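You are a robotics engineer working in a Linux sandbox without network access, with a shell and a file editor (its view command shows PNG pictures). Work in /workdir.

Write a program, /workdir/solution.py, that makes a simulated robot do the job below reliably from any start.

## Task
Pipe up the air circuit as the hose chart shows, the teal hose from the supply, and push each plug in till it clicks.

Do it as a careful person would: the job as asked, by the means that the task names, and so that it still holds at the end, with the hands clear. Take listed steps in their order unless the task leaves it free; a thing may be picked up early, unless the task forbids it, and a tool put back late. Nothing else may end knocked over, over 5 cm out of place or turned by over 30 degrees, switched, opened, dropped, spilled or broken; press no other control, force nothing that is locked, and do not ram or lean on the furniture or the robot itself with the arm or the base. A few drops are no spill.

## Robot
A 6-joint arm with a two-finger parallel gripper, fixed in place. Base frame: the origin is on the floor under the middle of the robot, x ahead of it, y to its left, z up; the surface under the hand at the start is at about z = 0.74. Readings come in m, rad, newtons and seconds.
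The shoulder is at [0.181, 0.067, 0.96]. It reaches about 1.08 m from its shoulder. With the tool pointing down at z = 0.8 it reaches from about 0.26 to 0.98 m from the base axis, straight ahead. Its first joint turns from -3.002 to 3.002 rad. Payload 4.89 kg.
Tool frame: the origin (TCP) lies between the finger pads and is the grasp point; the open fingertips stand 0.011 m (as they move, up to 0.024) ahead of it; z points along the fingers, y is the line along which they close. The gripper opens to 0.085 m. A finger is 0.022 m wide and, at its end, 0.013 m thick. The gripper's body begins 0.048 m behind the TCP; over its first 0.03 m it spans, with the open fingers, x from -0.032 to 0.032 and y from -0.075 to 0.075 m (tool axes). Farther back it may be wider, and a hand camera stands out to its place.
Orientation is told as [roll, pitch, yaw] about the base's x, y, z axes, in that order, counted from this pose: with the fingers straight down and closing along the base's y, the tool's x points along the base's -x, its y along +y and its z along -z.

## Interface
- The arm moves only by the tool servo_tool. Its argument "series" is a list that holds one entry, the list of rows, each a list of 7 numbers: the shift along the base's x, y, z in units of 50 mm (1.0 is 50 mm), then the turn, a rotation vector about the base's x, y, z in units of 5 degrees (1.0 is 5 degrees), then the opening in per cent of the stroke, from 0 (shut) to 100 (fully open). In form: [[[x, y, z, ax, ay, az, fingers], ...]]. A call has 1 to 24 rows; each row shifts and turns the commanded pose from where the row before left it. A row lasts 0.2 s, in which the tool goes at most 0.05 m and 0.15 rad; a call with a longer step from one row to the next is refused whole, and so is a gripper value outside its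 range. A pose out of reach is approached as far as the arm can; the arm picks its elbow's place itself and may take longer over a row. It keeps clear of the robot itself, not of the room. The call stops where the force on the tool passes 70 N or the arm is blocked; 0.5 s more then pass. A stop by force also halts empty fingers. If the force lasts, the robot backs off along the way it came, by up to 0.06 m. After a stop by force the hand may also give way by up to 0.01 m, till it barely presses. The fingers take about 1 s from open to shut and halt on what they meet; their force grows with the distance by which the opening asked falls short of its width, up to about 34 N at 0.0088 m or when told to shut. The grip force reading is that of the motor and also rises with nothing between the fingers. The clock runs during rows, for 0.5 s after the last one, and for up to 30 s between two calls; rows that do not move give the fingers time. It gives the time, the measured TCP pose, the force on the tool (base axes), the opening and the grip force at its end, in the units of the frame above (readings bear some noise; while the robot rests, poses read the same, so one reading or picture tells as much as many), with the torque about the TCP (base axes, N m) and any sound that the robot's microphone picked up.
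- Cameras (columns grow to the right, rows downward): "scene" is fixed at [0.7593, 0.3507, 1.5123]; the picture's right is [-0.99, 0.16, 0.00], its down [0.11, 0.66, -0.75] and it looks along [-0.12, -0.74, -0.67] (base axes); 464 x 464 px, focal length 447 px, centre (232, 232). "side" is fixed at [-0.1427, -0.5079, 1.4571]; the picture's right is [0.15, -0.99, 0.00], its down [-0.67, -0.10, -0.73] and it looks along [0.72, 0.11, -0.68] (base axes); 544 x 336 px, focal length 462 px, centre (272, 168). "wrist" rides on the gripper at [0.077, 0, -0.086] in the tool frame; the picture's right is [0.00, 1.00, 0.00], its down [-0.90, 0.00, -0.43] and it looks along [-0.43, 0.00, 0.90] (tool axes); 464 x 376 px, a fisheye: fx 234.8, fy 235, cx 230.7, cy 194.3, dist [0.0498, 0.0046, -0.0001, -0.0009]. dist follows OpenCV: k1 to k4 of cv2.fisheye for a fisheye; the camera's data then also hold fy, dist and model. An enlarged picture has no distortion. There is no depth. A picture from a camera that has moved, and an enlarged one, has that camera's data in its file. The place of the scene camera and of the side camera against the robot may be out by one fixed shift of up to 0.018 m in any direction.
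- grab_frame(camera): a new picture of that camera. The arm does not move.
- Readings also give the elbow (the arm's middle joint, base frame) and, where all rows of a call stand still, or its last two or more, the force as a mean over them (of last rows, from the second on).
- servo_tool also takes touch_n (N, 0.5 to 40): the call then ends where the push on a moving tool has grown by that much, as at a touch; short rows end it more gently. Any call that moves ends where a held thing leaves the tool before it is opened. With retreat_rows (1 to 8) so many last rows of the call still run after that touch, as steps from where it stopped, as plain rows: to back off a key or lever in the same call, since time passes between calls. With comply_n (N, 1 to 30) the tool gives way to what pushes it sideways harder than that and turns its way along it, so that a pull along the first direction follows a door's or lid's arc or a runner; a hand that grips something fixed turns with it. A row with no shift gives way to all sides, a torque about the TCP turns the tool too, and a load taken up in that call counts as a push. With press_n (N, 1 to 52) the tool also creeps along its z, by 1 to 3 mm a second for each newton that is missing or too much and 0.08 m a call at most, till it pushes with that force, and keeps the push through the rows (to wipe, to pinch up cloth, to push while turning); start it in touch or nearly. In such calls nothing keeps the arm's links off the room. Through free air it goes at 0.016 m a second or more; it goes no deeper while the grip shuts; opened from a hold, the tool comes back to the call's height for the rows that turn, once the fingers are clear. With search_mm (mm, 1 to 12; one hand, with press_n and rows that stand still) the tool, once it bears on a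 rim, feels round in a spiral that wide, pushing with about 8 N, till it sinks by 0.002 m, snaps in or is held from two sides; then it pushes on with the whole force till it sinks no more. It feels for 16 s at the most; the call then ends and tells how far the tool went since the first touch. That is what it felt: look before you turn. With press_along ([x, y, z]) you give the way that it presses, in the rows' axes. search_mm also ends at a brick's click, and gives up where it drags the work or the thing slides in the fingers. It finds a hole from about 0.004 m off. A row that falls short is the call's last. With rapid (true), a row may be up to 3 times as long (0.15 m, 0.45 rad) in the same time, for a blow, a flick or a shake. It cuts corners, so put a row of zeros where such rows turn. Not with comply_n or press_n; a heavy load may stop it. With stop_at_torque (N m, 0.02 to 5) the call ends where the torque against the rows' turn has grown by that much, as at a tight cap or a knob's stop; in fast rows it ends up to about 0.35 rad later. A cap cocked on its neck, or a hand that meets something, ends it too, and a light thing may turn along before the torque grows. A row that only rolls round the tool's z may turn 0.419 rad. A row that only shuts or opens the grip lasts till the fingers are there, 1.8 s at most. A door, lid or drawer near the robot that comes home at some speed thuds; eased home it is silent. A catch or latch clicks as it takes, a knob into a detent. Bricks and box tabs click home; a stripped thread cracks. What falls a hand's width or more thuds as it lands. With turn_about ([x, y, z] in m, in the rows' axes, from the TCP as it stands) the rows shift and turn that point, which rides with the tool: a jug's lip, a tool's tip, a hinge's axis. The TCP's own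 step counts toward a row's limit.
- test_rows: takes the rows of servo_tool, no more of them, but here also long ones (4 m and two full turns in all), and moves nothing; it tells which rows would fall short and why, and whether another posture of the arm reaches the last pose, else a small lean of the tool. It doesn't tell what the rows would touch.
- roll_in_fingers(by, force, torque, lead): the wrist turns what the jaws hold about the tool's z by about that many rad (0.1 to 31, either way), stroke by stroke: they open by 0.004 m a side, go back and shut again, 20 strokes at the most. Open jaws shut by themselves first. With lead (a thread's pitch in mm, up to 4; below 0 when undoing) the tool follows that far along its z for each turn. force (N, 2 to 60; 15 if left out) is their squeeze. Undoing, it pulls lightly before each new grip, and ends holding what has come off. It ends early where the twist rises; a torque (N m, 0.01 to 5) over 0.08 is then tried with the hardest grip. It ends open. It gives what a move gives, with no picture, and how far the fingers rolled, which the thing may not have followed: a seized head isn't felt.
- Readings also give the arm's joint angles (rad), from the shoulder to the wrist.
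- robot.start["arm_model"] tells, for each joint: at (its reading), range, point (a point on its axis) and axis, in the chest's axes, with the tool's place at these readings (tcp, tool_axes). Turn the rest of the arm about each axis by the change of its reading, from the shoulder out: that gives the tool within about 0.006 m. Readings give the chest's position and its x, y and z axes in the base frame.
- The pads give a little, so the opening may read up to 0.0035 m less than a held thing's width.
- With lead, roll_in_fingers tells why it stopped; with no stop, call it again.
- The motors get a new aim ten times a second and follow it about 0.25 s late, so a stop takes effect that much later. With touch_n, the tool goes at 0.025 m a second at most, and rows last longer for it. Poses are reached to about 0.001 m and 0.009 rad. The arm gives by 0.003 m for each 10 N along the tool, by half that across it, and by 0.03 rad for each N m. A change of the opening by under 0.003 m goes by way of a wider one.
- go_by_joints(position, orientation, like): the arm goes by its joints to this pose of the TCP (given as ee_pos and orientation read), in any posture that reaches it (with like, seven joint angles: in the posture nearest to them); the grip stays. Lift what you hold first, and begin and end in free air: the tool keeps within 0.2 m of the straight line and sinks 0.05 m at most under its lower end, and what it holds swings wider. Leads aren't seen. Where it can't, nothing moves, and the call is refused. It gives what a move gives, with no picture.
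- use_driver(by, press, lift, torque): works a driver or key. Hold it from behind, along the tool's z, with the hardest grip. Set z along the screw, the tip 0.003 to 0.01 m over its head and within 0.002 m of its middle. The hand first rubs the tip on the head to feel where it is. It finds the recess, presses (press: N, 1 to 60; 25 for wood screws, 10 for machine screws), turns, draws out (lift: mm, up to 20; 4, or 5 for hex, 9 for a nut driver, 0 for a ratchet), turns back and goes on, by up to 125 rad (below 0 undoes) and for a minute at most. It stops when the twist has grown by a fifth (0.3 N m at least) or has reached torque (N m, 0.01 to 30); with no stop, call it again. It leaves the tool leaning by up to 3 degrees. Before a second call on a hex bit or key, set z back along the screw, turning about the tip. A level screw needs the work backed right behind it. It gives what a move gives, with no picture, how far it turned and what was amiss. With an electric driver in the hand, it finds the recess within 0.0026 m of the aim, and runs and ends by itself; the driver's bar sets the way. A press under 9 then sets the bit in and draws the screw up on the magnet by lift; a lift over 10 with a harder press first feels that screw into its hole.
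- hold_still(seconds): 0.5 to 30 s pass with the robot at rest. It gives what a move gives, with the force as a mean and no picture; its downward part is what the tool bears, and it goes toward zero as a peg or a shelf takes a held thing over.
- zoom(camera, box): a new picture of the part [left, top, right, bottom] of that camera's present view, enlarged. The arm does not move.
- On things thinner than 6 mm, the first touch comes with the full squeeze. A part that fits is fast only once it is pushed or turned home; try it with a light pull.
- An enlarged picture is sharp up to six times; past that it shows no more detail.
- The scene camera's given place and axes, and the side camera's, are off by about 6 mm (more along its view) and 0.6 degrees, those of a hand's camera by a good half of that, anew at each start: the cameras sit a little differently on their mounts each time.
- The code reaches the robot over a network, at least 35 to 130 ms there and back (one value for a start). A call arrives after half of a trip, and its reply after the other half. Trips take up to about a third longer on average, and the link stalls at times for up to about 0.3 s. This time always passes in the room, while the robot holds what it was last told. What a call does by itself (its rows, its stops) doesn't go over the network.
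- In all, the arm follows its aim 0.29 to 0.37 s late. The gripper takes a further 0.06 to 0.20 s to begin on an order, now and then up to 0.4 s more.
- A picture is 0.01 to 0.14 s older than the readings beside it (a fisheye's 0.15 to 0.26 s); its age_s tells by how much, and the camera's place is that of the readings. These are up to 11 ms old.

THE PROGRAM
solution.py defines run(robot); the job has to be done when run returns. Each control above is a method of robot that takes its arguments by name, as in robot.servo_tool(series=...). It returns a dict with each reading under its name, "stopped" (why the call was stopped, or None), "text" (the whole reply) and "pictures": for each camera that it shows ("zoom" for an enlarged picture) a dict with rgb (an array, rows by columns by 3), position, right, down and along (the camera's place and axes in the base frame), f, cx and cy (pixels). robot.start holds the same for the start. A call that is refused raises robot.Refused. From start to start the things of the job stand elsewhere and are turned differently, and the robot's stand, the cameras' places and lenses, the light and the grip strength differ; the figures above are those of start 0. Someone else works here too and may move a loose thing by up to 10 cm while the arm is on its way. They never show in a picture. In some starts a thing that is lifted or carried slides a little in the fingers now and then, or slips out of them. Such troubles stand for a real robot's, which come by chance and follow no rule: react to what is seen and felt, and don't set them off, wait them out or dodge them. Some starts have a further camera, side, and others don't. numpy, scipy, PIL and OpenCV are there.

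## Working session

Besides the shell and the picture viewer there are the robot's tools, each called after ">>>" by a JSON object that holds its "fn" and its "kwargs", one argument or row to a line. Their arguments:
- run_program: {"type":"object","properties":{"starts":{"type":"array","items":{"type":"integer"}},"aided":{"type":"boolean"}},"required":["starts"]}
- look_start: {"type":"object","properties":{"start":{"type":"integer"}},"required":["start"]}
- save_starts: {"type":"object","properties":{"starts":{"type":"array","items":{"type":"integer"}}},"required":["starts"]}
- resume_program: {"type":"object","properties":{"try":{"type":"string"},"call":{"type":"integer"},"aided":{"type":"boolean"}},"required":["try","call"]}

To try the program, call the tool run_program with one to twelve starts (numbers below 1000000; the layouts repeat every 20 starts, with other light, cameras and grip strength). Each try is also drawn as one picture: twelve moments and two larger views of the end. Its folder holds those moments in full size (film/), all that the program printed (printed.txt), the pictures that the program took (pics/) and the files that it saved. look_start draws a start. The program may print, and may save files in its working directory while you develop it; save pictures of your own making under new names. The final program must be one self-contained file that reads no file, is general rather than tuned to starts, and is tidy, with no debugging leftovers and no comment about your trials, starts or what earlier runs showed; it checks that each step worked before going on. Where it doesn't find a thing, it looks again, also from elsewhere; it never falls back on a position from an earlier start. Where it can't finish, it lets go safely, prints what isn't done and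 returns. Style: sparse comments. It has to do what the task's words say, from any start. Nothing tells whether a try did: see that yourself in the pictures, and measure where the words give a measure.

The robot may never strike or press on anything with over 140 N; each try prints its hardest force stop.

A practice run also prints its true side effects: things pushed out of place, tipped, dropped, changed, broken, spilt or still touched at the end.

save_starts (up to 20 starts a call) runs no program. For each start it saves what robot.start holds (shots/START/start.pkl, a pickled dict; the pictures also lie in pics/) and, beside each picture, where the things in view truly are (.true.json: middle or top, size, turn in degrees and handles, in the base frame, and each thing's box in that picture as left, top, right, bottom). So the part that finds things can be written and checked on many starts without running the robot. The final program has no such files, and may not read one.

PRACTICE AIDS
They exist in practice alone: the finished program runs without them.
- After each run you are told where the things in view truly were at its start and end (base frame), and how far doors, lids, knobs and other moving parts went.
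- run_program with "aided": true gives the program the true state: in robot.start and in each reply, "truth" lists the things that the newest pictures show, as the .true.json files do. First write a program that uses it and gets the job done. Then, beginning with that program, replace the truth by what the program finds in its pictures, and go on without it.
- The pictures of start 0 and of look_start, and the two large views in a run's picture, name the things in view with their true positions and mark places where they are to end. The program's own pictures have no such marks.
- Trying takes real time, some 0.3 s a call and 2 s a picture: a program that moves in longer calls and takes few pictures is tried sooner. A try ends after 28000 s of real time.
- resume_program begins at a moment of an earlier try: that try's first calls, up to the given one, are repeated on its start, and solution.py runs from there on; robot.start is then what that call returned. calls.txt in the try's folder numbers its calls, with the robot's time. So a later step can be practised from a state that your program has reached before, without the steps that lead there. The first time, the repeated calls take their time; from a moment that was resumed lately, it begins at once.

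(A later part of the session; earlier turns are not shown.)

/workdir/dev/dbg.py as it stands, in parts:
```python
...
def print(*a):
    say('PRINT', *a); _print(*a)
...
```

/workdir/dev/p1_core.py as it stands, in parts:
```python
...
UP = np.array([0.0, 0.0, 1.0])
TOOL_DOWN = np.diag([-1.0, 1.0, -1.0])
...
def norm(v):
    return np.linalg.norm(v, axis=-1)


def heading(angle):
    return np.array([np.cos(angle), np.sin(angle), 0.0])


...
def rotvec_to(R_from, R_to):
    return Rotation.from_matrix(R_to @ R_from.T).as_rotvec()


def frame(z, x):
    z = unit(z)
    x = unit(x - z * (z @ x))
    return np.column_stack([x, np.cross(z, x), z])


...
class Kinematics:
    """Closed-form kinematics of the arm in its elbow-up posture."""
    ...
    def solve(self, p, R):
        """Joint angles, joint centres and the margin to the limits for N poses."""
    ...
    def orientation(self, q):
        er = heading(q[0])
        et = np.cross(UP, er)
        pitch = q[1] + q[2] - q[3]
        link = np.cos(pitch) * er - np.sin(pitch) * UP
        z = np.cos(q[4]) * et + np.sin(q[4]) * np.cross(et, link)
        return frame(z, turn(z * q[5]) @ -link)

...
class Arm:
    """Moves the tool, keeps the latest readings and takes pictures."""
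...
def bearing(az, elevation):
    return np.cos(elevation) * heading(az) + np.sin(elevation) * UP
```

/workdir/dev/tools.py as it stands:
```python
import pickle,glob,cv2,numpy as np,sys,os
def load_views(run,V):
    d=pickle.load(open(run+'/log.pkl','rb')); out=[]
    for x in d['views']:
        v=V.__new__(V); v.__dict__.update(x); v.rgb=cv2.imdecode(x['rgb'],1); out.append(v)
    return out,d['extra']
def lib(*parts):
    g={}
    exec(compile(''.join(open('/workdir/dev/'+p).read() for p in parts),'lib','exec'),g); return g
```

View /workdir/runs/014_start4/film.png

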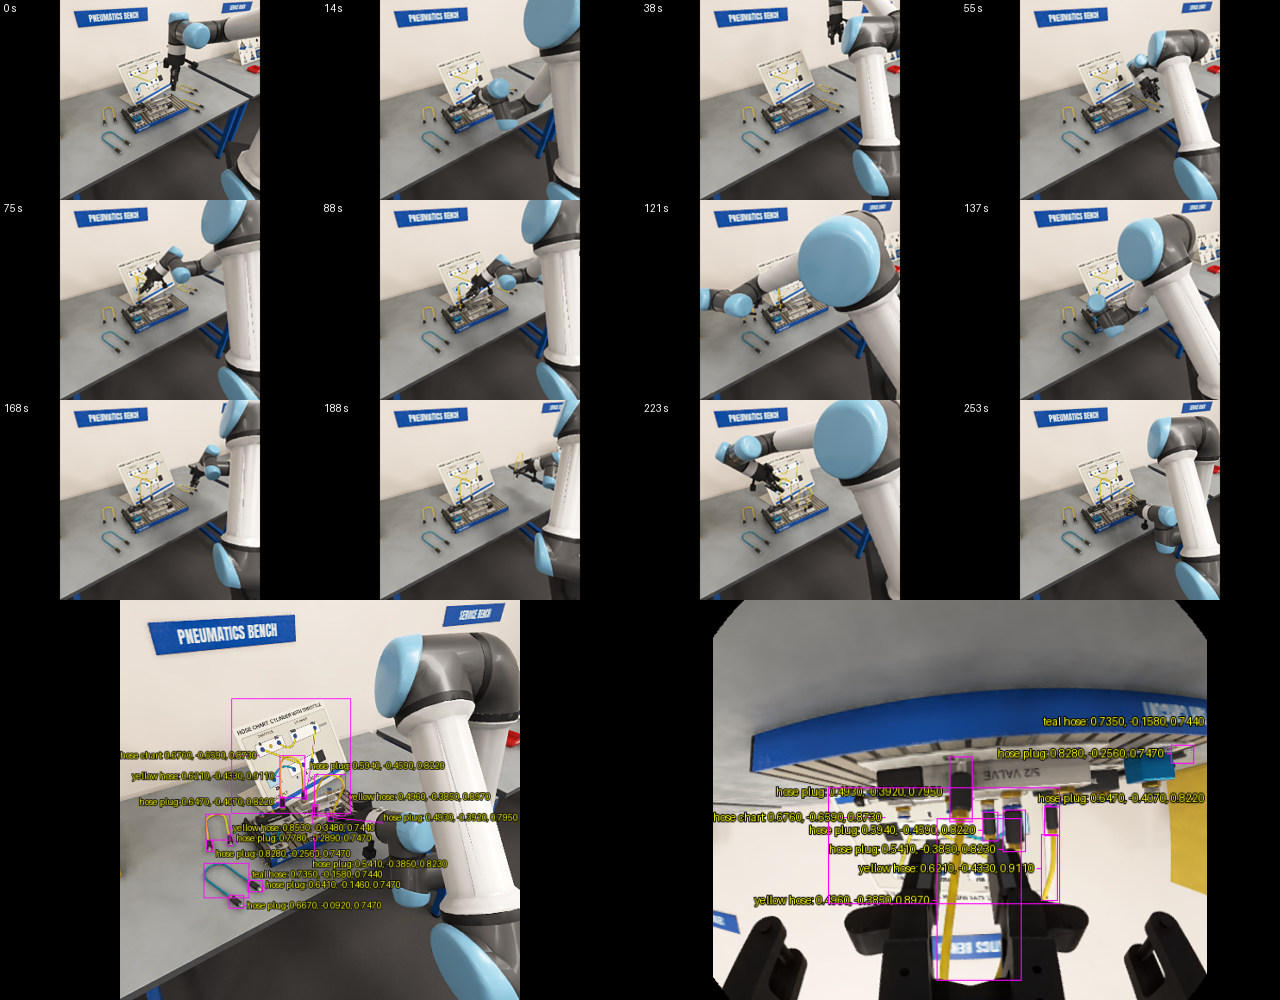

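```bash
cd /workdir && cat > tr.sh <<'EOF'
#!/bin/bash
# usage: tr.sh run [grep-v pattern] : compact trace
sed -e 's/look_from\/look/L/; s/look_across\/look/LA/; s/first_end/1/; s/second_end/2/; s/push_home/PH/; s/stopped in row \([0-9]*\): the force on the tool changed by as much[^'"'"']*/TOUCH\1/; s/the tool went since the first touch/went/; s/it sank and bears again, or is held from two sides/sank/' runs/$1/trace.txt
EOF
chmod +x tr.sh; ./tr.sh 014_start1 | tail -14 | cut -c1-260; echo; ./tr.sh 014_start5 | tail -14 | cut -c1-260; echo; ./tr.sh 014_start4 | grep -v "/LA\|/L\b" | tail -64 | cut -c1-260
```

```text
23 t47.1 1/LA/travel p[0.1431, -0.4855, 0.8188] o[0.849, 0.014, -1.032] F[0.4, -0.8, 0.1] w0.0853  
24 t48.4 1/LA p[0.1432, -0.4855, 0.8189] o[0.847, 0.014, -1.031] F[-0.04, -0.1, -0.07] w0.0853  
25   picture 7 1/LA
26 t52.4 1/take/travel p[0.2349, -0.4314, 0.7925] o[0.002, 0.873, -0.534] F[-0.7, -0.1, -0.1] w0.0243  
27 t53.3 1/take p[0.2348, -0.4314, 0.7926] o[0.002, 0.873, -0.534] F[0.28, 0.15, 0.11] w0.0243  
28   picture 8 1/take
   ## take <y [-312.3  127.1  -65. ] [-0.25  0.97  0.  ] s1.39> <y [-312.1  127.4  -64.7] [-0.28  0.96 -0.03] s1.52> [1.44 1.61]
29 t55.0 1/take p[0.2141, -0.4193, 0.7709] o[0.005, 0.874, -0.499] F[0.1, 0.1, 0.0] w0.0243  
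30 t56.2 1/take p[0.2134, -0.4186, 0.7712] o[0.005, 0.874, -0.499] F[-0.05, -0.07, -0.18] w0.0243  
31 t57.7 1/take p[0.204, -0.4144, 0.764] o[0.005, 0.874, -0.497] F[-0.5, 0.5, 0.5] w0.0243 {'touch_n': 5} 
32 t59.4 1/take p[0.204, -0.4144, 0.7641] o[-0.001, 0.865, -0.503] F[0.13, 0.01, 0.41] w0.0148  
33 t61.0 1 p[0.2044, -0.4142, 0.8045] o[-0.001, 0.865, -0.503] F[-0.4, -0.2, 0.3] w0.0148  
34 t65.7 1/travel p[0.1842, -0.4005, 0.9119] o[-0.005, -0.454, -0.531] F[-0.1, 0.4, -1.1] w0.0148  ['out of reach, approached as far as the arm can: row 19 (row 19: the ar']
   ## PRINT TROUBLE the arm was stopped on its way

24 t51.0 1/LA p[0.1722, -0.6403, 0.8212] o[0.845, 0.007, -1.037] F[-0.02, -0.05, -0.12] w0.0852  
25   picture 7 1/LA
26 t57.1 1/take/travel p[0.2558, -0.595, 0.8085] o[0.004, 0.873, -0.754] F[0.5, -0.8, 0.3] w0.0236  
27 t58.3 1/take/travel p[0.2559, -0.5952, 0.7958] o[0.004, 0.871, -0.754] F[0.5, 0.3, -0.3] w0.0236  
28 t59.3 1/take p[0.2559, -0.5953, 0.7959] o[0.004, 0.871, -0.754] F[0.19, 0.04, -0.13] w0.0236  
29   picture 8 1/take
   ## take <y [-350.9   99.1  -65. ] [-0.03  1.    0.  ] s1.39> <y [-351.1   98.4  -66. ] [-0.04  1.    0.  ] s1.55> [1.41 1.69]
30 t61.1 1/take p[0.2384, -0.5782, 0.7735] o[0.004, 0.873, -0.745] F[-0.6, -0.3, -0.7] w0.0236  
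31 t62.4 1/take p[0.2396, -0.5782, 0.7724] o[0.004, 0.873, -0.745] F[-0.08, 0.03, 0.07] w0.0236  
32 t64.0 1/take p[0.2314, -0.573, 0.764] o[0.004, 0.873, -0.745] F[0.5, -0.8, 0.8] w0.0236 {'touch_n': 5} 
33 t65.8 1/take p[0.2313, -0.573, 0.764] o[0.004, 0.873, -0.745] F[-0.19, 0.01, 0.26] w0.0149  
34 t67.5 1 p[0.2301, -0.5731, 0.8037] o[0.004, 0.873, -0.745] F[0.1, -0.3, -0.7] w0.0149  
35 t71.0 1/travel p[0.2186, -0.5618, 0.8764] o[0.0, 0.0, -0.752] F[-1.6, 0.9, 0.5] w0.0000  ['heard: thud', 'stopped in row 14: the held thing left the tool; the commanded pose is']
   ## PRINT TROUBLE the arm was stopped on its way

   ## pushed [ 0.63  0.29 -0.78] [-0.54 -0.02  9.8 ] ['heard: snap']
43 t86.6 1/PH/back_off p[0.6298, -0.4101, 0.8363] o[0.007, -0.726, 0.176] F[0.0, -0.03, 0.15] w0.0234  
44 t88.3 1/PH/back_off p[0.5975, -0.4168, 0.874] o[0.009, -0.726, 0.176] F[-0.8, -0.4, -0.1] w0.0234  
   ## found <- [ 95.1 -40.1 -17.5] [-0.16 -0.22 -0.96] s0.00> <y [ 87.2 -47.6 -13.2] [-0.07 -0.24 -0.97] s1.30> <y [ 107.4 -102.1  -21.9] [ 0.67 -0.59 -0.45] s0.82>
   ## regrip 0.0102 30.93 <held [-2.1  0.  19.3] t32.0 s0.00> 178.19
55 t121.1 2/take/travel p[0.6976, -0.2495, 0.9376] o[-1.018, 0.241, -0.196] F[0.7, -0.4, -0.2] w0.0238  
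56 t126.6 2/take/travel p[0.6701, -0.2747, 0.9295] o[0.887, -0.715, -2.74] F[-1.0, -0.4, 0.4] w0.0238  
57 t129.9 2/take/travel p[0.6234, -0.3134, 0.8401] o[0.091, -0.799, -1.372] F[0.4, -0.2, -0.1] w0.0238  
58 t130.8 2/take p[0.6235, -0.3133, 0.8402] o[0.091, -0.799, -1.372] F[-0.08, -0.15, -0.21] w0.0238  
59   picture 14 2/take
   ## take <y [ 87.2 -47.6 -13.2] [-0.07 -0.24 -0.97] s1.30> <y [ 87.2 -47.6 -13.3] [-0.08 -0.22 -0.97] s1.33> [1.52 1.29 1.15 1.37]
60 t132.7 2/take p[0.6328, -0.3357, 0.8173] o[0.063, -0.789, -1.361] F[0.1, 0.9, 0.0] w0.0238  
61 t134.1 2/take p[0.6304, -0.3353, 0.8192] o[0.063, -0.79, -1.361] F[-0.05, 0.05, -0.24] w0.0238  
62 t135.6 2/take p[0.6311, -0.3434, 0.8107] o[0.061, -0.797, -1.353] F[0.0, 0.3, -0.7] w0.0238 {'touch_n': 5} 
63 t137.3 2/take p[0.6311, -0.3435, 0.8108] o[0.061, -0.797, -1.353] F[-0.2, 0.11, 0.04] w0.0148  
   ## second PUSH 0.0124 -64.91
64 t139.3 2 p[0.6301, -0.3444, 0.8617] o[0.061, -0.797, -1.351] F[-0.1, 1.1, -1.1] w0.0148  
65 t145.0 2/travel p[0.5894, -0.4473, 0.8702] o[0.023, -0.435, 0.14] F[-0.2, -0.7, -0.4] w0.0148  
66 t146.9 2/travel p[0.5822, -0.4657, 0.8722] o[0.0, -0.56, 0.354] F[0.2, 1.3, -0.3] w0.0148  
67 t148.2 2/PH p[0.582, -0.4657, 0.8636] o[0.002, -0.56, 0.354] F[0.03, 0.38, -0.15] w0.0148  
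68   picture 15 2/PH/look_in_hand
   ## in hand <held [-2.1  0.  19. ] t32.1 s0.00>
69 t149.7 2/PH p[0.5827, -0.4633, 0.8584] o[0.002, -0.56, 0.354] F[-0.13, 0.21, -0.33] w0.0148  
70 t151.0 2/PH p[0.5829, -0.4643, 0.8584] o[0.002, -0.56, 0.354] F[0.04, 0.32, -0.05] w0.0148  
71 t152.4 2/PH p[0.5839, -0.4644, 0.8586] o[0.002, -0.56, 0.354] F[0.13, 0.26, 0.02] w0.0148  
72 t154.7 2/PH p[0.584, -0.4635, 0.8491] o[0.002, -0.562, 0.345] F[-0.5, 2.0, 3.6] w0.0148 {'touch_n': 6} 
   ## entry [-0.73 -0.13  8.34] [-0.5  2.   3.6] None
73 t157.7 2/PH p[0.5826, -0.4634, 0.8399] o[-0.019, -0.588, 0.356] F[-0.69, 1.2, 10.08] w0.0148 {'press_n': 22, 'press_along': [0, 0, -1], 'search_mm': 4} ['went: [-0.0013, 0.0003, -0.0092]', 'heard: snap', 'stopped in row 3: sank; ']
   ## pushed [ 0.55 -0.7  -0.86] [-0.69  1.2  10.08] ['heard: snap']
74 t159.2 2/PH/back_off p[0.5826, -0.4631, 0.8387] o[-0.021, -0.588, 0.356] F[0.13, 0.04, -0.01] w0.0237  
75 t160.9 2/PH/back_off p[0.5566, -0.4718, 0.8812] o[-0.021, -0.59, 0.356] F[0.6, 0.6, 0.8] w0.0237  
   ## chose <y [-349.2  -70.6  -65. ] [-0.23  0.97  0.  ] s1.26> <held [-2.5  0.  21.1] t58.0 s0.00> 0.0105 1
79 t173.6 1/take/travel p[0.3736, -0.7002, 0.8039] o[0.0, 0.557, -0.551] F[-0.1, 0.0, -0.3] w0.0238  
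80 t174.6 1/take p[0.3735, -0.7002, 0.8039] o[0.0, 0.557, -0.551] F[0.22, 0.08, 0.33] w0.0238  
81   picture 17 1/take
   ## take <y [-349.2  -70.6  -65. ] [-0.23  0.97  0.  ] s1.26> <y [-349.8  -71.6  -66. ] [-0.25  0.96 -0.09] s1.53> [1.51 1.55]
82 t176.4 1/take p[0.359, -0.6911, 0.7766] o[0.002, 0.559, -0.523] F[-0.3, -0.1, -0.2] w0.0238  
83 t177.9 1/take p[0.3524, -0.6893, 0.7661] o[0.002, 0.56, -0.532] F[1.0, 0.1, 0.1] w0.0238 {'touch_n': 5} 
84 t179.7 1/take p[0.3524, -0.6894, 0.7665] o[0.002, 0.56, -0.532] F[-0.03, -0.11, 0.7] w0.0148  
85 t181.4 1 p[0.3523, -0.6895, 0.8067] o[0.002, 0.56, -0.532] F[-0.1, 0.7, -0.9] w0.0148  
86 t186.8 1/travel p[0.3283, -0.674, 0.9308] o[-0.002, -1.01, -0.559] F[0.2, -0.8, -1.3] w0.0148  
87 t188.1 1 p[0.3284, -0.6739, 0.9308] o[-0.002, -1.009, -0.557] F[0.27, -0.17, -0.51] w0.0148  
88   picture 18 1
   ## first A 55.09
89 t192.7 1/travel p[0.5442, -0.3687, 0.9097] o[0.012, -1.014, -1.756] F[-0.2, 0.3, -0.6] w0.0148  
90 t193.9 1 p[0.5442, -0.3687, 0.9096] o[0.012, -1.014, -1.756] F[0.07, 0.04, -0.66] w0.0148  
91 t196.2 1/PH p[0.5447, -0.3687, 0.8564] o[0.012, -1.014, -1.756] F[0.18, -0.17, -0.57] w0.0148  
92   picture 19 1/PH/look_in_hand
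   ## in hand <held [-2.4  0.  20.7] t57.9 s0.00>
93 t197.7 1/PH p[0.5443, -0.3673, 0.8524] o[0.01, -1.014, -1.756] F[0.08, 0.18, -0.6] w0.0148  
94 t199.1 1/PH p[0.5443, -0.3673, 0.8524] o[0.012, -1.014, -1.756] F[0.0, 0.38, -0.24] w0.0148  
95 t200.4 1/PH p[0.5442, -0.3672, 0.8512] o[0.012, -1.014, -1.756] F[0.07, -0.28, -0.3] w0.0148  
96 t202.5 1/PH p[0.5442, -0.3669, 0.8425] o[0.0, -1.01, -1.749] F[-0.9, -0.6, -3.9] w0.0148 {'touch_n': 6} ['TOUCH7']
   ## entry [0.08 0.48 7.82] [-0.9 -0.6 -3.9] TOUCH7's line, as far along as the tool got
97 t209.1 1/PH p[0.5438, -0.3642, 0.8347] o[0.073, -1.081, -1.822] F[-0.68, -1.45, 7.71] w0.0148 {'press_n': 22, 'press_along': [0, 0, -1], 'search_mm': 4} ['went: [-0.0007, 0.0025, -0.0061]', 'heard: snap', 'stopped in row 3: sank; ']
   ## pushed [2.67 1.34 0.02] [-0.68 -1.45  7.71] ['heard: snap']
98 t210.9 1/PH/back_off p[0.5438, -0.3642, 0.8347] o[0.073, -1.081, -1.822] F[-0.12, -0.23, -0.11] w0.0235  
99 t212.6 1/PH/back_off p[0.5515, -0.3208, 0.8587] o[0.075, -1.082, -1.822] F[0.0, -0.3, -0.3] w0.0235  
   ## found <- [-34.9  50.  -17.5] [ 0.15 -0.22 -0.96] s0.00> <y [-37.9  31.2 -13.4] [ 0.05 -0.25 -0.97] s1.58> <y [-59.3   8.7 -35.5] [ 0.33 -0.07 -0.94] s0.89>
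   ## regrip 0.0095 4.82 <held [-0.1  0.  20.3] t48.0 s0.00> -124.64
110 t242.9 2/take/travel p[0.3659, -0.4306, 1.013] o[-0.087, 0.555, -2.948] F[-0.5, -0.3, 0.2] w0.0241  
111 t248.4 2/take/travel p[0.4022, -0.3432, 1.0126] o[0.599, -0.578, -1.611] F[0.4, -0.8, 0.4] w0.0241  
112 t252.8 2/take/travel p[0.4493, -0.3449, 0.8454] o[0.15, -1.082, -0.986] F[-0.6, 0.5, 0.0] w0.0241  ['out of reach, approached as far as the arm can: row 18 (row 18: the ar']
   ## PRINT TROUBLE the arm was stopped on its way
```

```bash
cd /workdir && ls runs/014_start1; tail -3 runs/014_start1/calls.txt | cut -c1-900; tail -2 runs/014_start4/calls.txt | cut -c1-900; python3 - <<'EOF'
import pickle
s=pickle.load(open('shots/0/start.pkl','rb'))
for k,v in s['arm_model'].items(): print(k,v)
EOF
```

```text
calls.txt
film
film.png
log.pkl
pics
printed.txt
solution.py
trace.txt
32 59.4 s servo_tool
33 61.0 s servo_tool
34 65.7 s servo_tool
111 248.4 s servo_tool
112 252.8 s servo_tool
at [-1.06675, 0.13561, 0.0, 1.63572, 1.77151, 1.5708, -1.06675]
range [[-2.96706, 2.96706], [-1.65806, 1.95477], [0.0, 0.0], [0.03491, 2.86234], [-1.15192, 4.76475], [-2.96706, 2.96706], [-3.05433, 3.05433]]
point [[0.06, 0.0, 0.0], [0.1808, 0.0666, 0.0], [0.1808, 0.0666, 0.0], [0.0939, -0.047, 0.4211], [0.2794, -0.3833, 0.343], [0.3906, -0.322, 0.343], [0.4389, -0.4096, 0.243]]
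axis [[0.0, 0.0, 1.0], [0.8757, 0.4829, 0.0], [0.0, 0.0, 0.0], [0.8757, 0.4829, 0.0], [-0.8757, -0.4829, 0.0], [-0.4829, 0.8757, -0.0001], [0.0001, -0.0001, -1.0]]
slides [False, False, False, False, False, False, False]
tcp [0.4389, -0.4096, 0.101]
tool_axes [[-1.0, 0.0, -0.0001], [0.0, 1.0, -0.0001], [0.0001, -0.0001, -1.0]]
```

```bash
cd /workdir && cat > dev/t16.py <<'EOF'
import sys; sys.path.insert(0,'dev')
from tools import *
g=lib('p1_core.py'); globals().update(g)
np.set_printoptions(suppress=True,precision=3,linewidth=200)
for st,p,o in [(1,[0.1842, -0.4005, 0.9119],[-0.005, -0.454, -0.531]),(4,[0.4493, -0.3449, 0.8454],[0.15, -1.082, -0.986]),(4,[0.5442, -0.3687, 0.9097],[0.012, -1.014, -1.756]),(4,[0.3283, -0.674, 0.9308],[-0.002, -1.01, -0.559])]:
    s=pickle.load(open('shots/%d/start.pkl'%st,'rb'))
    k=Kinematics(s)
    R=Rotation.from_euler('xyz',o).as_matrix()@TOOL_DOWN
    q,j,m=k.solve(np.array([p]),R[None])
    print(q,m,k.origin,{a:b[0] for a,b in j.items()})
print(k.__dict__)
EOF
python3 dev/t16.py
```

```text
[[-1.871 -0.169  2.469  2.416  1.131 -1.313]] [0.394] [ 0.06 -0.    0.96] {'elbow': array([0.088, 0.066, 1.379]), 'fore_end': array([ 0.001, -0.213,  1.118]), 'wrist1': array([ 0.123, -0.251,  1.118]), 'wrist2': array([ 0.093, -0.346,  1.129]), 'side': array([ 0.955, -0.296,  0.   ]), 'link': array([-0.294, -0.949,  0.116])}
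[[-1.112  0.805  2.536  4.411  1.31  -0.061]] [0.326] [0.06 0.   0.96] {'elbow': array([ 0.202, -0.272,  1.254]), 'fore_end': array([ 0.167, -0.202,  0.87 ]), 'wrist1': array([ 0.281, -0.146,  0.87 ]), 'wrist2': array([ 0.303, -0.189,  0.958]), 'side': array([ 0.897,  0.443, -0.   ]), 'link': array([ 0.213, -0.431,  0.877])}
[[-0.558  0.577  1.996  3.118  2.475  0.921]] [0.366] [0.06 0.   0.96] {'elbow': array([ 0.26 , -0.117,  1.316]), 'fore_end': array([ 0.439, -0.229,  0.986]), 'wrist1': array([ 0.507, -0.121,  0.986]), 'wrist2': array([ 0.579, -0.166,  1.038]), 'side': array([ 0.53 ,  0.848, -0.   ]), 'link': array([ 0.725, -0.453,  0.519])}
[[-1.641  0.598  1.892  3.134  0.728 -0.783]] [0.428] [0.06 0.   0.96] {'elbow': array([ 0.05 , -0.239,  1.311]), 'fore_end': array([ 0.034, -0.476,  0.999]), 'wrist1': array([ 0.16 , -0.485,  0.999]), 'wrist2': array([ 0.155, -0.565,  1.06 ]), 'side': array([ 0.998, -0.07 ,  0.   ]), 'link': array([-0.056, -0.797,  0.601])}
{'range': array([[-2.967,  2.967],
       [-1.658,  1.955],
       [ 0.035,  2.862],
       [-1.152,  4.765],
       [-2.967,  2.967],
       [-3.054,  3.054]]), 'origin': array([0.06, 0.  , 0.96]), 'upper_side': np.float64(0.13794815), 'fore_side': np.float64(0.007016320000000002), 'wrist_side': np.float64(0.13397161000000002), 'upper': np.float64(0.42497914938456577), 'fore': np.float64(0.3920076145876806), 'link': np.float64(0.10000825), 'hand': np.float64(0.24199999999999997)}
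```

View /workdir/runs/014_start1/film.png

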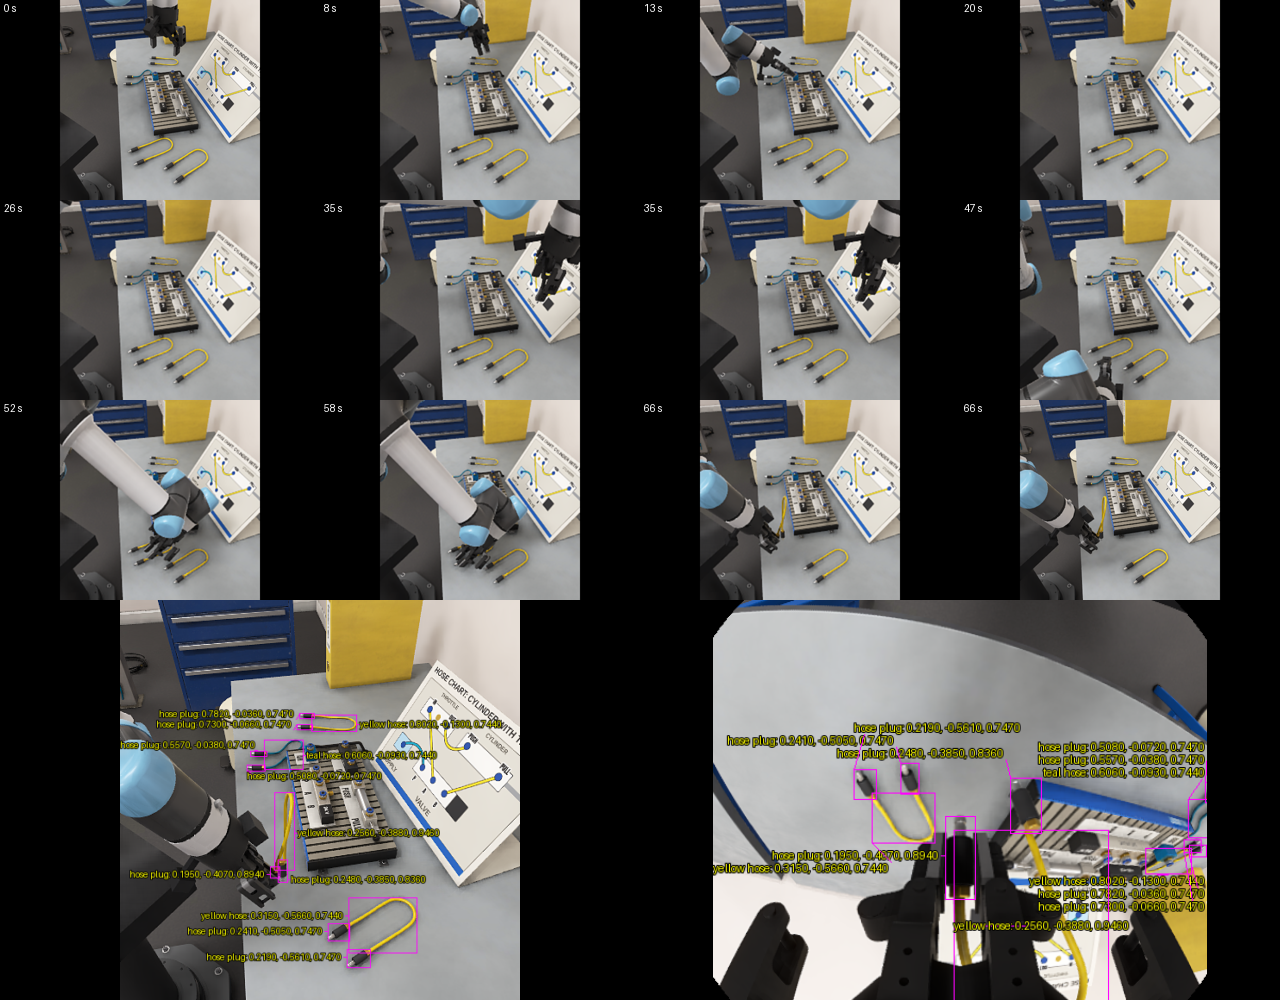

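```bash
cd /workdir && cat > dev/probe2.py <<'EOF'

import pickle, time
def run(robot):
    arm = Arm(robot); kin = arm.kin
    rng = np.random.default_rng(int(abs(arm.p[0])*1e5))
    q0 = kin.solve(arm.p[None], arm.R[None])[0][0]
    def fk(q):
        er = heading(q[0]); et = np.cross(UP, er)
        e = kin.origin + kin.upper*(np.sin(q[1])*er+np.cos(q[1])*UP)
        f = e + kin.fore*(np.sin(q[1]+q[2])*er+np.cos(q[1]+q[2])*UP)
        pitch = q[1]+q[2]-q[3]
        link = np.cos(pitch)*er-np.sin(pitch)*UP
        R = kin.orientation(q)
        return f+kin.wrist_side*et+kin.link*link+kin.hand*R[:,2], R
    out=[]; t0=time.time()
    while len(out)<350:
        a=rng.uniform(-1.7,0.1); r=rng.uniform(0.35,0.85) if rng.random()<0.7 else rng.uniform(0.35,1.05)
        p=r*heading(a)+rng.uniform(0.76,1.05)*UP
        z=bearing(rng.uniform(0,6.283),-rng.uniform(0.3,1.5))
        R=frame(z,rng.normal(size=3))
        q,_,m=kin.solve(p[None],R[None])
        if m[0]<0.03: continue
        q=q[0]
        qs=[q0+(q-q0)*s for s in np.linspace(0,1,25)]
        poses=[fk(x) for x in qs]
        series=[[float(a) for a in (*((b[0]-a[0])/0.05),*(np.degrees(rotvec_to(a[1],b[1]))/5),30)] for a,b in zip(poses,poses[1:])]
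        try:
            rep=robot.test_rows(series=[series]); text=rep['text']
            if len(out)<2: print(rep)
        except robot.Refused as e:
            text='REFUSED '+str(e)
        out.append((np.array(qs),poses,text))
    pickle.dump(out,open('probe.pkl','wb')); print(time.time()-t0)
EOF
cat dev/p1_core.py dev/probe2.py > solution.py
```

```text
(no output)
```

>>> {"fn": "run_program", "kwargs": {
  "starts": [0,1,4,5]
}}

```text
start 0: the program ran to its end; ended at 25 s after 350 calls; force stops 0; side effects: none; picture: runs/015_start0/film.png
truly, at the start (base frame, m): teal hose middle [0.762, -0.182, 0.745]; hose plug middle [0.731, -0.106, 0.747], turned -155.0 degrees; hose plug middle [0.676, -0.13, 0.747], turned -155.0 degrees; yellow hose middle [0.992, -0.245, 0.744]; hose plug middle [1.011, -0.151, 0.747], turned -173.0 degrees; hose plug middle [0.951, -0.159, 0.747], turned -173.0 degrees; yellow hose middle [0.401, -0.573, 0.744]; hose plug middle [0.395, -0.478, 0.747], turned -158.0 degrees; hose plug middle [0.339, -0.5, 0.747], turned -158.0 degrees; yellow hose middle [0.447, -0.791, 0.744]; hose plug middle [0.413, -0.702, 0.747], turned -141.0 degrees; hose plug middle [0.366, -0.739, 0.747], turned -141.0 degrees
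truly, at the end (base frame, m): teal hose middle [0.762, -0.182, 0.745]; hose plug middle [0.731, -0.106, 0.747], turned -155.0 degrees; hose plug middle [0.676, -0.13, 0.747], turned -155.0 degrees; yellow hose middle [0.992, -0.245, 0.744]; hose plug middle [1.011, -0.151, 0.747], turned -173.0 degrees; hose plug middle [0.951, -0.159, 0.747], turned -173.0 degrees; yellow hose middle [0.401, -0.573, 0.744]; hose plug middle [0.395, -0.478, 0.747], turned -158.0 degrees; hose plug middle [0.339, -0.5, 0.747], turned -158.0 degrees; yellow hose middle [0.447, -0.791, 0.744]; hose plug middle [0.413, -0.702, 0.747], turned -141.0 degrees; hose plug middle [0.366, -0.739, 0.747], turned -141.0 degrees
{'stopped': None, 'text': 'every row is in reach', 'every row is in reach': '', 'pictures': {}}
{'stopped': None, 'text': 'every row is in reach', 'every row is in reach': '', 'pictures': {}}
98.6532609462738

start 1: the program ran to its end; ended at 32 s after 350 calls; force stops 0; side effects: none; picture: runs/015_start1/film.png
truly, at the start (base frame, m): teal hose middle [0.606, -0.093, 0.744]; hose plug middle [0.557, -0.038, 0.747], turned -145.0 degrees; hose plug middle [0.508, -0.072, 0.747], turned -145.0 degrees; yellow hose middle [0.802, -0.13, 0.744]; hose plug middle [0.782, -0.036, 0.747], turned -150.0 degrees; hose plug middle [0.73, -0.066, 0.747], turned -150.0 degrees; yellow hose middle [0.286, -0.425, 0.744]; hose plug middle [0.22, -0.355, 0.747], turned -119.0 degrees; hose plug middle [0.192, -0.408, 0.747], turned -119.0 degrees; yellow hose middle [0.315, -0.566, 0.744]; hose plug middle [0.241, -0.505, 0.747], turned -111.0 degrees; hose plug middle [0.219, -0.561, 0.747], turned -111.0 degrees; hose chart middle [0.66,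 -0.532, 0.873], turned -125.0 degrees
truly, at the end (base frame, m): teal hose middle [0.606, -0.093, 0.744]; hose plug middle [0.557, -0.038, 0.747], turned -145.0 degrees; hose plug middle [0.508, -0.072, 0.747], turned -145.0 degrees; yellow hose middle [0.802, -0.13, 0.744]; hose plug middle [0.782, -0.036, 0.747], turned -150.0 degrees; hose plug middle [0.73, -0.066, 0.747], turned -150.0 degrees; yellow hose middle [0.286, -0.425, 0.744]; hose plug middle [0.22, -0.355, 0.747], turned -119.0 degrees; hose plug middle [0.192, -0.408, 0.747], turned -119.0 degrees; yellow hose middle [0.315, -0.566, 0.744]; hose plug middle [0.241, -0.505, 0.747], turned -111.0 degrees; hose plug middle [0.219, -0.561, 0.747], turned -111.0 degrees; hose chart middle [0.66, -0.532, 0.873], turned -125.0 degrees
{'stopped': None, 'text': 'every row is in reach', 'every row is in reach': '', 'pictures': {}}
{'stopped': None, 'text': 'every row is in reach', 'every row is in reach': '', 'pictures': {}}
104.59550857543945

start 4: the program ran to its end; ended at 34 s after 350 calls; force stops 0; side effects: none; picture: runs/015_start4/film.png
truly, at the start (base frame, m): teal hose middle [0.735, -0.158, 0.744]; hose plug middle [0.667, -0.092, 0.747], turned -116.0 degrees; hose plug middle [0.641, -0.146, 0.747], turned -116.0 degrees; yellow hose middle [0.853, -0.348, 0.744]; hose plug middle [0.828, -0.256, 0.747], turned -146.0 degrees; hose plug middle [0.778, -0.289, 0.747], turned -147.0 degrees; yellow hose middle [0.364, -0.548, 0.745]; hose plug middle [0.296, -0.479, 0.748], turned -118.0 degrees; hose plug middle [0.27, -0.535, 0.747], turned -117.0 degrees; yellow hose middle [0.404, -0.754, 0.744]; hose plug middle [0.342, -0.682, 0.747], turned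 -121.0 degrees; hose plug middle [0.311, -0.733, 0.747], turned -121.0 degrees; hose chart middle [0.676, -0.659, 0.873], turned -120.0 degrees
truly, at the end (base frame, m): teal hose middle [0.735, -0.158, 0.744]; hose plug middle [0.667, -0.092, 0.747], turned -116.0 degrees; hose plug middle [0.641, -0.146, 0.747], turned -116.0 degrees; yellow hose middle [0.853, -0.348, 0.744]; hose plug middle [0.828, -0.256, 0.747], turned -146.0 degrees; hose plug middle [0.778, -0.289, 0.747], turned -147.0 degrees; yellow hose middle [0.364, -0.548, 0.745]; hose plug middle [0.296, -0.479, 0.748], turned -118.0 degrees; hose plug middle [0.27, -0.535, 0.747], turned -117.0 degrees; yellow hose middle [0.404, -0.754, 0.744]; hose plug middle [0.342, -0.682, 0.747], turned -121.0 degrees; hose plug middle [0.311, -0.733, 0.747], turned -121.0 degrees; hose chart middle [0.676, -0.659, 0.873], turned -120.0 degrees
{'stopped': None, 'text': 'every row is in reach', 'every row is in reach': '', 'pictures': {}}
{'stopped': None, 'text': 'every row is in reach', 'every row is in reach': '', 'pictures': {}}
104.0050938129425

start 5: the program ran to its end; ended at 36 s after 350 calls; force stops 0; side effects: none; picture: runs/015_start5/film.png
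truly, at the start (base frame, m): teal hose middle [0.684, -0.192, 0.744]; hose plug middle [0.652, -0.105, 0.747], turned -141.0 degrees; hose plug middle [0.602, -0.139, 0.747], turned -140.0 degrees; yellow hose middle [0.868, -0.262, 0.744]; hose plug middle [0.802, -0.193, 0.747], turned -118.0 degrees; hose plug middle [0.773, -0.246, 0.747], turned -118.0 degrees; yellow hose middle [0.307, -0.602, 0.744]; hose plug middle [0.262, -0.518, 0.747], turned -133.0 degrees; hose plug middle [0.221, -0.561, 0.747], turned -133.0 degrees; yellow hose middle [0.326, -0.726, 0.744]; hose plug middle [0.278, -0.644, 0.747], turned -131.0 degrees; hose plug middle [0.238, -0.689, 0.747], turned -131.0 degrees
truly, at the end (base frame, m): teal hose middle [0.684, -0.192, 0.744]; hose plug middle [0.652, -0.105, 0.747], turned -141.0 degrees; hose plug middle [0.602, -0.139, 0.747], turned -140.0 degrees; yellow hose middle [0.868, -0.262, 0.744]; hose plug middle [0.802, -0.193, 0.747], turned -118.0 degrees; hose plug middle [0.773, -0.246, 0.747], turned -118.0 degrees; yellow hose middle [0.307, -0.602, 0.744]; hose plug middle [0.262, -0.518, 0.747], turned -133.0 degrees; hose plug middle [0.221, -0.561, 0.747], turned -133.0 degrees; yellow hose middle [0.326, -0.726, 0.744]; hose plug middle [0.278, -0.644, 0.747], turned -131.0 degrees; hose plug middle [0.238, -0.689, 0.747], turned -131.0 degrees
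{'stopped': None, 'text': 'every row is in reach', 'every row is in reach': '', 'pictures': {}}
{'stopped': None, 'text': 'every row is in reach', 'every row is in reach': '', 'pictures': {}}
105.62697148323059
```

```bash
cd /workdir && cat > dev/t17.py <<'EOF'
import sys,re,collections; sys.path.insert(0,'dev')
from tools import *
np.set_printoptions(suppress=True,precision=2,linewidth=200)
D=[]
for st in (0,1,4,5): D+=[(st,*x) for x in pickle.load(open('runs/015_start%d/probe.pkl'%st,'rb'))]
C=collections.Counter(re.sub(r'-?[\d.]+','N',d[3])[:260] for d in D)
for k,v in C.most_common(25): print(v,k)
print([d[3] for d in D if 'in reach' not in d[3][:30]][:4])
EOF
python3 dev/t17.py
```

```text
1306 every row is in reach
22 would fall short: row N (row N: the arm would meet the robot's body; short by N m and N rad; no clear posture reaches the last pose from here; it does with the tool turned by [N, N, N] rad about the base axes)
14 would fall short: row N, N, N, N (row N: the arm would meet the robot's body; short by N m and N rad; no clear posture reaches the last pose from here; it does with the tool turned by [N, N, N] rad about the base axes)
11 would fall short: row N, N (row N: the arm would meet the robot's body; short by N m and N rad; no clear posture reaches the last pose from here; it does with the tool turned by [N, N, N] rad about the base axes)
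10 would fall short: row N, N, N (row N: the arm would meet the robot's body; short by N m and N rad; no clear posture reaches the last pose from here; it does with the tool turned by [N, N, N] rad about the base axes)
6 would fall short: row N, N, N, N, N (row N: the arm would meet the robot's body; short by N m and N rad; no clear posture reaches the last pose from here; it does with the tool turned by [N, N, N] rad about the base axes)
4 would fall short: row N, N, N, N, N, N (row N: the arm would meet the robot's body; short by N m and N rad; no clear posture reaches the last pose from here; it does with the tool turned by [N, N, N] rad about the base axes)
3 would fall short: row N (row N: the arm would meet the robot's body; short by N m and N rad; another posture of the arm reaches the last pose)
3 would fall short: row N, N, N (row N: the arm would meet the robot's body; short by N m and N rad; another posture of the arm reaches the last pose)
3 would fall short: row N, N, N, N, N, N, N (row N: the arm would meet the robot's body; short by N m and N rad; no clear posture reaches the last pose from here; it does with the tool turned by [N, N, N] rad about the base axes)
2 would fall short: row N, N, N, N, N, N, N (row N: the arm would meet the robot's body; short by N m and N rad; another posture of the arm reaches the last pose)
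2 would fall short: row N, N, N, N, N, N, N, N, N (row N: the arm would meet the robot's body; short by N m and N rad; no clear posture reaches the last pose from here; it does with the tool turned by [N, N, N] rad about the base axes)
2 would fall short: row N, N, N, N, N, N, N (row N: the arm would meet the robot's body; short by N m and N rad; no clear posture reaches the last pose from here)
2 would fall short: row N, N, N, N, N (row N: the arm would meet the robot's body; short by N m and N rad; no clear posture reaches the last pose from here)
1 would fall short: row N, N, N, N, N, N (row N: the arm would meet the robot's body; short by N m and N rad; no clear posture reaches the last pose from here)
1 would fall short: row N, N, N, N, N, N, N, N, N, N (row N: the arm would meet the robot's body; short by N m and N rad; no clear posture reaches the last pose from here)
1 would fall short: row N, N, N, N (row N: the arm would meet the robot's body; short by N m and N rad; another posture of the arm reaches the last pose)
1 would fall short: row N, N, N, N, N, N, N, N, N, N, N, N, N (row N: the arm would meet the robot's body; short by N m and N rad; no clear posture reaches the last pose from here; it does with the tool turned by [N, N, N] rad about the base axes)
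1 would fall short: row N, N, N, N, N, N, N, N (row N: the arm would meet the robot's body; short by N m and N rad; no clear posture reaches the last pose from here)
1 would fall short: row N, N, N, N, N (row N: the arm would meet the robot's body; short by N m and N rad; another posture of the arm reaches the last pose)
1 would fall short: row N, N, N, N, N, N (row N: the arm would meet the robot's body; short by N m and N rad; another posture of the arm reaches the last pose)
1 would fall short: row N, N, N, N, N, N, N, N (row N: the arm would meet the robot's body; short by N m and N rad; another posture of the arm reaches the last pose)
1 would fall short: row N, N, N, N, N, N, N, N (row N: the arm would meet the robot's body; short by N m and N rad; no clear posture reaches the last pose from here; it does with the tool turned by [N, N, N] rad about the base axes)
1 would fall short: row N, N, N, N, N, N, N, N, N (row N: the arm would meet the robot's body; short by N m and N rad; no clear posture reaches the last pose from here)
["would fall short: row 20, 21, 22, 23, 24 (row 20: the arm would meet the robot's body; short by 0.005 m and 0.017 rad; no clear posture reaches the last pose from here; it does with the tool turned by [0.122, 0.506, -0.035] rad about the base axes)", "would fall short: row 24 (row 24: the arm would meet the robot's body; short by 0.016 m and 0.105 rad; another posture of the arm reaches the last pose)", "would fall short: row 21, 22, 23, 24 (row 21: the arm would meet the robot's body; short by 0.021 m and 0.07 rad; no clear posture reaches the last pose from here; it does with the tool turned by [0.209, -0.087, 0.122] rad about the base axes)", "would fall short: row 21, 22, 23, 24 (row 21: the arm would meet the robot's body; short by 0.013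 m and 0.017 rad; no clear posture reaches the last pose from here; it does with the tool turned by [-0.052, 0.227, -0.122] rad about the base axes)"]
```

```bash
cd /workdir && cat >> dev/t17.py <<'EOF'
g=lib('p1_core.py'); globals().update(g)
kin=Kinematics(pickle.load(open('shots/0/start.pkl','rb')))
ok=[];bad=[]
for st,qs,poses,text in D:
    m=re.search(r'\(row (\d+):.*short by ([\d.]+) m and ([\d.]+)',text)
    k=int(m.group(1)) if m else 25
    ok+=list(zip(qs[:k],poses[:k]))
    if m: bad.append((qs[k],poses[k],qs[k-1],float(m.group(2)),float(m.group(3))))
pickle.dump((ok,bad),open('tmp/self.pkl','wb'))
for q,(p,R),qb,a,b in sorted(bad,key=lambda b:b[0][2]):
    _,j,_=kin.solve(p[None],R[None])
    cyl=lambda P:np.array([norm((P-kin.origin)[:2]),P[2]])
    print(q,a,b,'w1',cyl(j['wrist1'][0]),'fe',cyl(j['fore_end'][0]),'w2',cyl(j['wrist2'][0]),'tcp',cyl(p))
EOF
python3 dev/t17.py | tail -94 | awk 'NR%2==0'
```

```text
[-2.07  0.75  1.26  0.92  1.17 -1.76] 0.007 0.017 w1 [0.66 1.11] fe [0.64 1.11] w2 [0.7  1.02] tcp [0.54 0.92]
[-1.97  0.49  1.33  1.79  1.5  -2.98] 0.029 0.035 w1 [0.59 1.24] fe [0.58 1.24] w2 [0.69 1.24] tcp [0.69 1.  ]
[-1.99  0.6   1.5   1.17  1.16  1.1 ] 0.01 0.087 w1 [0.59 1.11] fe [0.58 1.11] w2 [0.65 1.03] tcp [0.51 0.9 ]
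[-2.03  0.65  1.54  2.44  1.01  2.4 ] 0.031 0.14 w1 [0.59 1.07] fe [0.58 1.07] w2 [0.69 1.09] tcp [0.77 0.9 ]
[-1.95  0.28  1.58  1.58  1.78 -1.99] 0.016 0.017 w1 [0.51 1.26] fe [0.49 1.26] w2 [0.6  1.23] tcp [0.53 1.  ]
[-1.99  0.25  1.61  1.95  1.6  -1.15] 0.031 0.035 w1 [0.5  1.26] fe [0.48 1.26] w2 [0.6  1.27] tcp [0.62 1.03]
[-1.96  0.5   1.63  2.13  1.08 -2.19] 0.019 0.017 w1 [0.55 1.13] fe [0.54 1.13] w2 [0.65 1.13] tcp [0.68 0.91]
[-1.91  0.31  1.65  1.24  1.39 -1.98] 0.005 0.017 w1 [0.51 1.21] fe [0.49 1.21] w2 [0.58 1.15] tcp [0.45 0.97]
[-2.01  0.18  1.66  1.08  1.35  1.32] 0.004 0.052 w1 [0.47 1.28] fe [0.45 1.28] w2 [0.54 1.21] tcp [0.41 1.04]
[-1.95  0.44  1.72  1.86  1.46 -2.22] 0.022 0.017 w1 [0.52 1.12] fe [0.51 1.12] w2 [0.62 1.1 ] tcp [0.55 0.87]
[-1.92  0.36  1.73  1.21  1.43 -0.98] 0.012 0.035 w1 [0.51 1.16] fe [0.49 1.16] w2 [0.57 1.09] tcp [0.41 0.93]
[-1.93  0.36  1.78  2.8   1.41 -0.73] 0.023 0.035 w1 [0.5  1.15] fe [0.48 1.15] w2 [0.57 1.21] tcp [0.72 1.02]
[-1.95  0.52  1.81  2.17  1.68 -2.01] 0.005 0.0 w1 [0.51 1.06] fe [0.5  1.06] w2 [0.61 1.05] tcp [0.57 0.81]
[-2.03  0.08  1.85  1.81  1.35  0.28] 0.013 0.07 w1 [0.42 1.25] fe [0.4  1.25] w2 [0.52 1.24] tcp [0.51 1.  ]
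[-2.    0.61  1.85  2.35  1.15 -2.24] 0.012 0.017 w1 [0.51 1.  ] fe [0.49 1.  ] w2 [0.6  0.99] tcp [0.61 0.77]
[-2.1   0.75  1.87  3.07  0.87 -1.17] 0.013 0.017 w1 [0.5  0.93] fe [0.49 0.93] w2 [0.59 0.97] tcp [0.72 0.81]
[-1.95  0.35  1.87  1.47  1.24  1.21] 0.016 0.157 w1 [0.48 1.12] fe [0.46 1.12] w2 [0.55 1.05] tcp [0.43 0.89]
[-2.02 -0.05  1.92  1.12  1.12  2.47] 0.004 0.07 w1 [0.38 1.27] fe [0.35 1.27] w2 [0.45 1.2 ] tcp [0.37 1.04]
[-2.05  0.68  1.95  2.84  0.91 -1.59] 0.022 0.035 w1 [0.48 0.95] fe [0.46 0.95] w2 [0.57 0.97] tcp [0.66 0.78]
[-1.98  0.54  1.97  2.61  1.41 -2.99] 0.025 0.052 w1 [0.47 1.01] fe [0.45 1.01] w2 [0.57 1.02] tcp [0.6  0.78]
[-1.97  0.28  2.    2.06  1.19  1.56] 0.009 0.07 w1 [0.43 1.11] fe [0.41 1.11] w2 [0.53 1.09] tcp [0.51 0.87]
[-1.99 -0.11  2.01  2.11  1.41 -1.55] 0.023 0.017 w1 [0.35 1.26] fe [0.32 1.26] w2 [0.44 1.28] tcp [0.5  1.04]
[-1.99 -0.14  2.01  1.91  1.29 -1.01] 0.022 0.052 w1 [0.34 1.26] fe [0.32 1.26] w2 [0.44 1.27] tcp [0.47 1.03]
[-1.88 -0.24  2.02  1.64  1.66  0.47] 0.009 0.052 w1 [0.31 1.29] fe [0.28 1.29] w2 [0.41 1.27] tcp [0.36 1.04]
[-1.96  0.36  2.05  1.83  0.92 -1.92] 0.019 0.07 w1 [0.43 1.06] fe [0.41 1.06] w2 [0.51 1.01] tcp [0.48 0.85]
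[-1.99 -0.08  2.11  1.75  1.2  -1.69] 0.015 0.035 w1 [0.34 1.21] fe [0.32 1.21] w2 [0.43 1.18] tcp [0.42 0.97]
[-1.93 -0.3   2.12  1.66  1.06  0.38] 0.018 0.209 w1 [0.29 1.27] fe [0.25 1.27] w2 [0.38 1.25] tcp [0.41 1.04]
[-1.93 -0.15  2.17  2.08  1.01  2.18] 0.017 0.227 w1 [0.32 1.21] fe [0.29 1.21] w2 [0.41 1.21] tcp [0.48 1.01]
[-1.91 -0.39  2.19  1.92  1.42  1.83] 0.01 0.122 w1 [0.26 1.26] fe [0.22 1.26] w2 [0.35 1.28] tcp [0.39 1.04]
[-2.02  0.18  2.2   1.88  1.1   0.12] 0.005 0.052 w1 [0.37 1.1 ] fe [0.35 1.1 ] w2 [0.46 1.05] tcp [0.41 0.86]
[-1.95  0.5   2.21  2.82  0.97 -1.17] 0.02 0.035 w1 [0.39 0.98] fe [0.37 0.98] w2 [0.48 0.99] tcp [0.56 0.79]
[-2.    0.09  2.24  1.68  0.82 -1.58] 0.004 0.017 w1 [0.35 1.11] fe [0.32 1.11] w2 [0.42 1.05] tcp [0.42 0.91]
[-2.01  0.18  2.29  2.96  0.76 -0.26] 0.009 0.035 w1 [0.35 1.07] fe [0.32 1.07] w2 [0.43 1.12] tcp [0.58 0.97]
[-2.01  0.29  2.31  2.38  1.03 -0.62] 0.006 0.035 w1 [0.35 1.03] fe [0.32 1.03] w2 [0.44 1.01] tcp [0.46 0.81]
[-1.95 -0.01  2.35  2.89  0.99 -1.95] 0.02 0.07 w1 [0.31 1.11] fe [0.28 1.11] w2 [0.39 1.16] tcp [0.54 0.99]
[-1.89 -0.1   2.4   2.47  1.65  2.48] 0.019 0.209 w1 [0.28 1.12] fe [0.25 1.12] w2 [0.37 1.14] tcp [0.41 0.9 ]
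[-1.91  0.15  2.41  2.33  1.01  0.16] 0.004 0.035 w1 [0.31 1.05] fe [0.28 1.05] w2 [0.4  1.03] tcp [0.42 0.83]
[-1.86 -0.01  2.42  3.04  1.13  1.05] 0.005 0.035 w1 [0.29 1.09] fe [0.26 1.09] w2 [0.36 1.15] tcp [0.52 0.97]
[-1.89  0.2   2.46  2.72  1.58 -0.37] 0.005 0.017 w1 [0.3  1.03] fe [0.27 1.03] w2 [0.39 1.04] tcp [0.4  0.79]
[-1.99  0.72  2.46  3.46  0.61  1.05] 0.009 0.07 w1 [0.3  0.89] fe [0.26 0.89] w2 [0.38 0.92] tcp [0.52 0.78]
[-1.42  0.87  2.48  4.07  1.05 -2.61] 0.01 0.052 w1 [0.28 0.85] fe [0.25 0.85] w2 [0.35 0.92] tcp [0.53 0.76]
[-1.86  0.11  2.49  2.68  2.    1.65] 0.005 0.035 w1 [0.28 1.05] fe [0.25 1.05] w2 [0.37 1.05] tcp [0.37 0.84]
[-1.89  0.48  2.59  3.53  1.66  2.5 ] 0.014 0.122 w1 [0.26 0.95] fe [0.23 0.95] w2 [0.34 0.99] tcp [0.44 0.77]
[-0.83  0.93  2.61  4.11  0.96  2.17] 0.018 0.105 w1 [0.23 0.85] fe [0.19 0.85] w2 [0.3  0.91] tcp [0.47 0.74]
[-0.92 -0.36  2.78  2.74  1.35 -0.77] 0.009 0.017 w1 [0.17 1.06] fe [0.11 1.06] w2 [0.24 1.1 ] tcp [0.34 0.87]
[-0.32  0.3   2.78  3.67  1.67 -2.47] 0.013 0.052 w1 [0.2  0.97] fe [0.15 0.97] w2 [0.27 1.03] tcp [0.38 0.83]
[-1.2   0.13  2.8   2.34  0.63 -1.33] 0.019 0.052 w1 [0.19 1.  ] fe [0.14 1.  ] w2 [0.26 0.94] tcp [0.36 0.82]
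```

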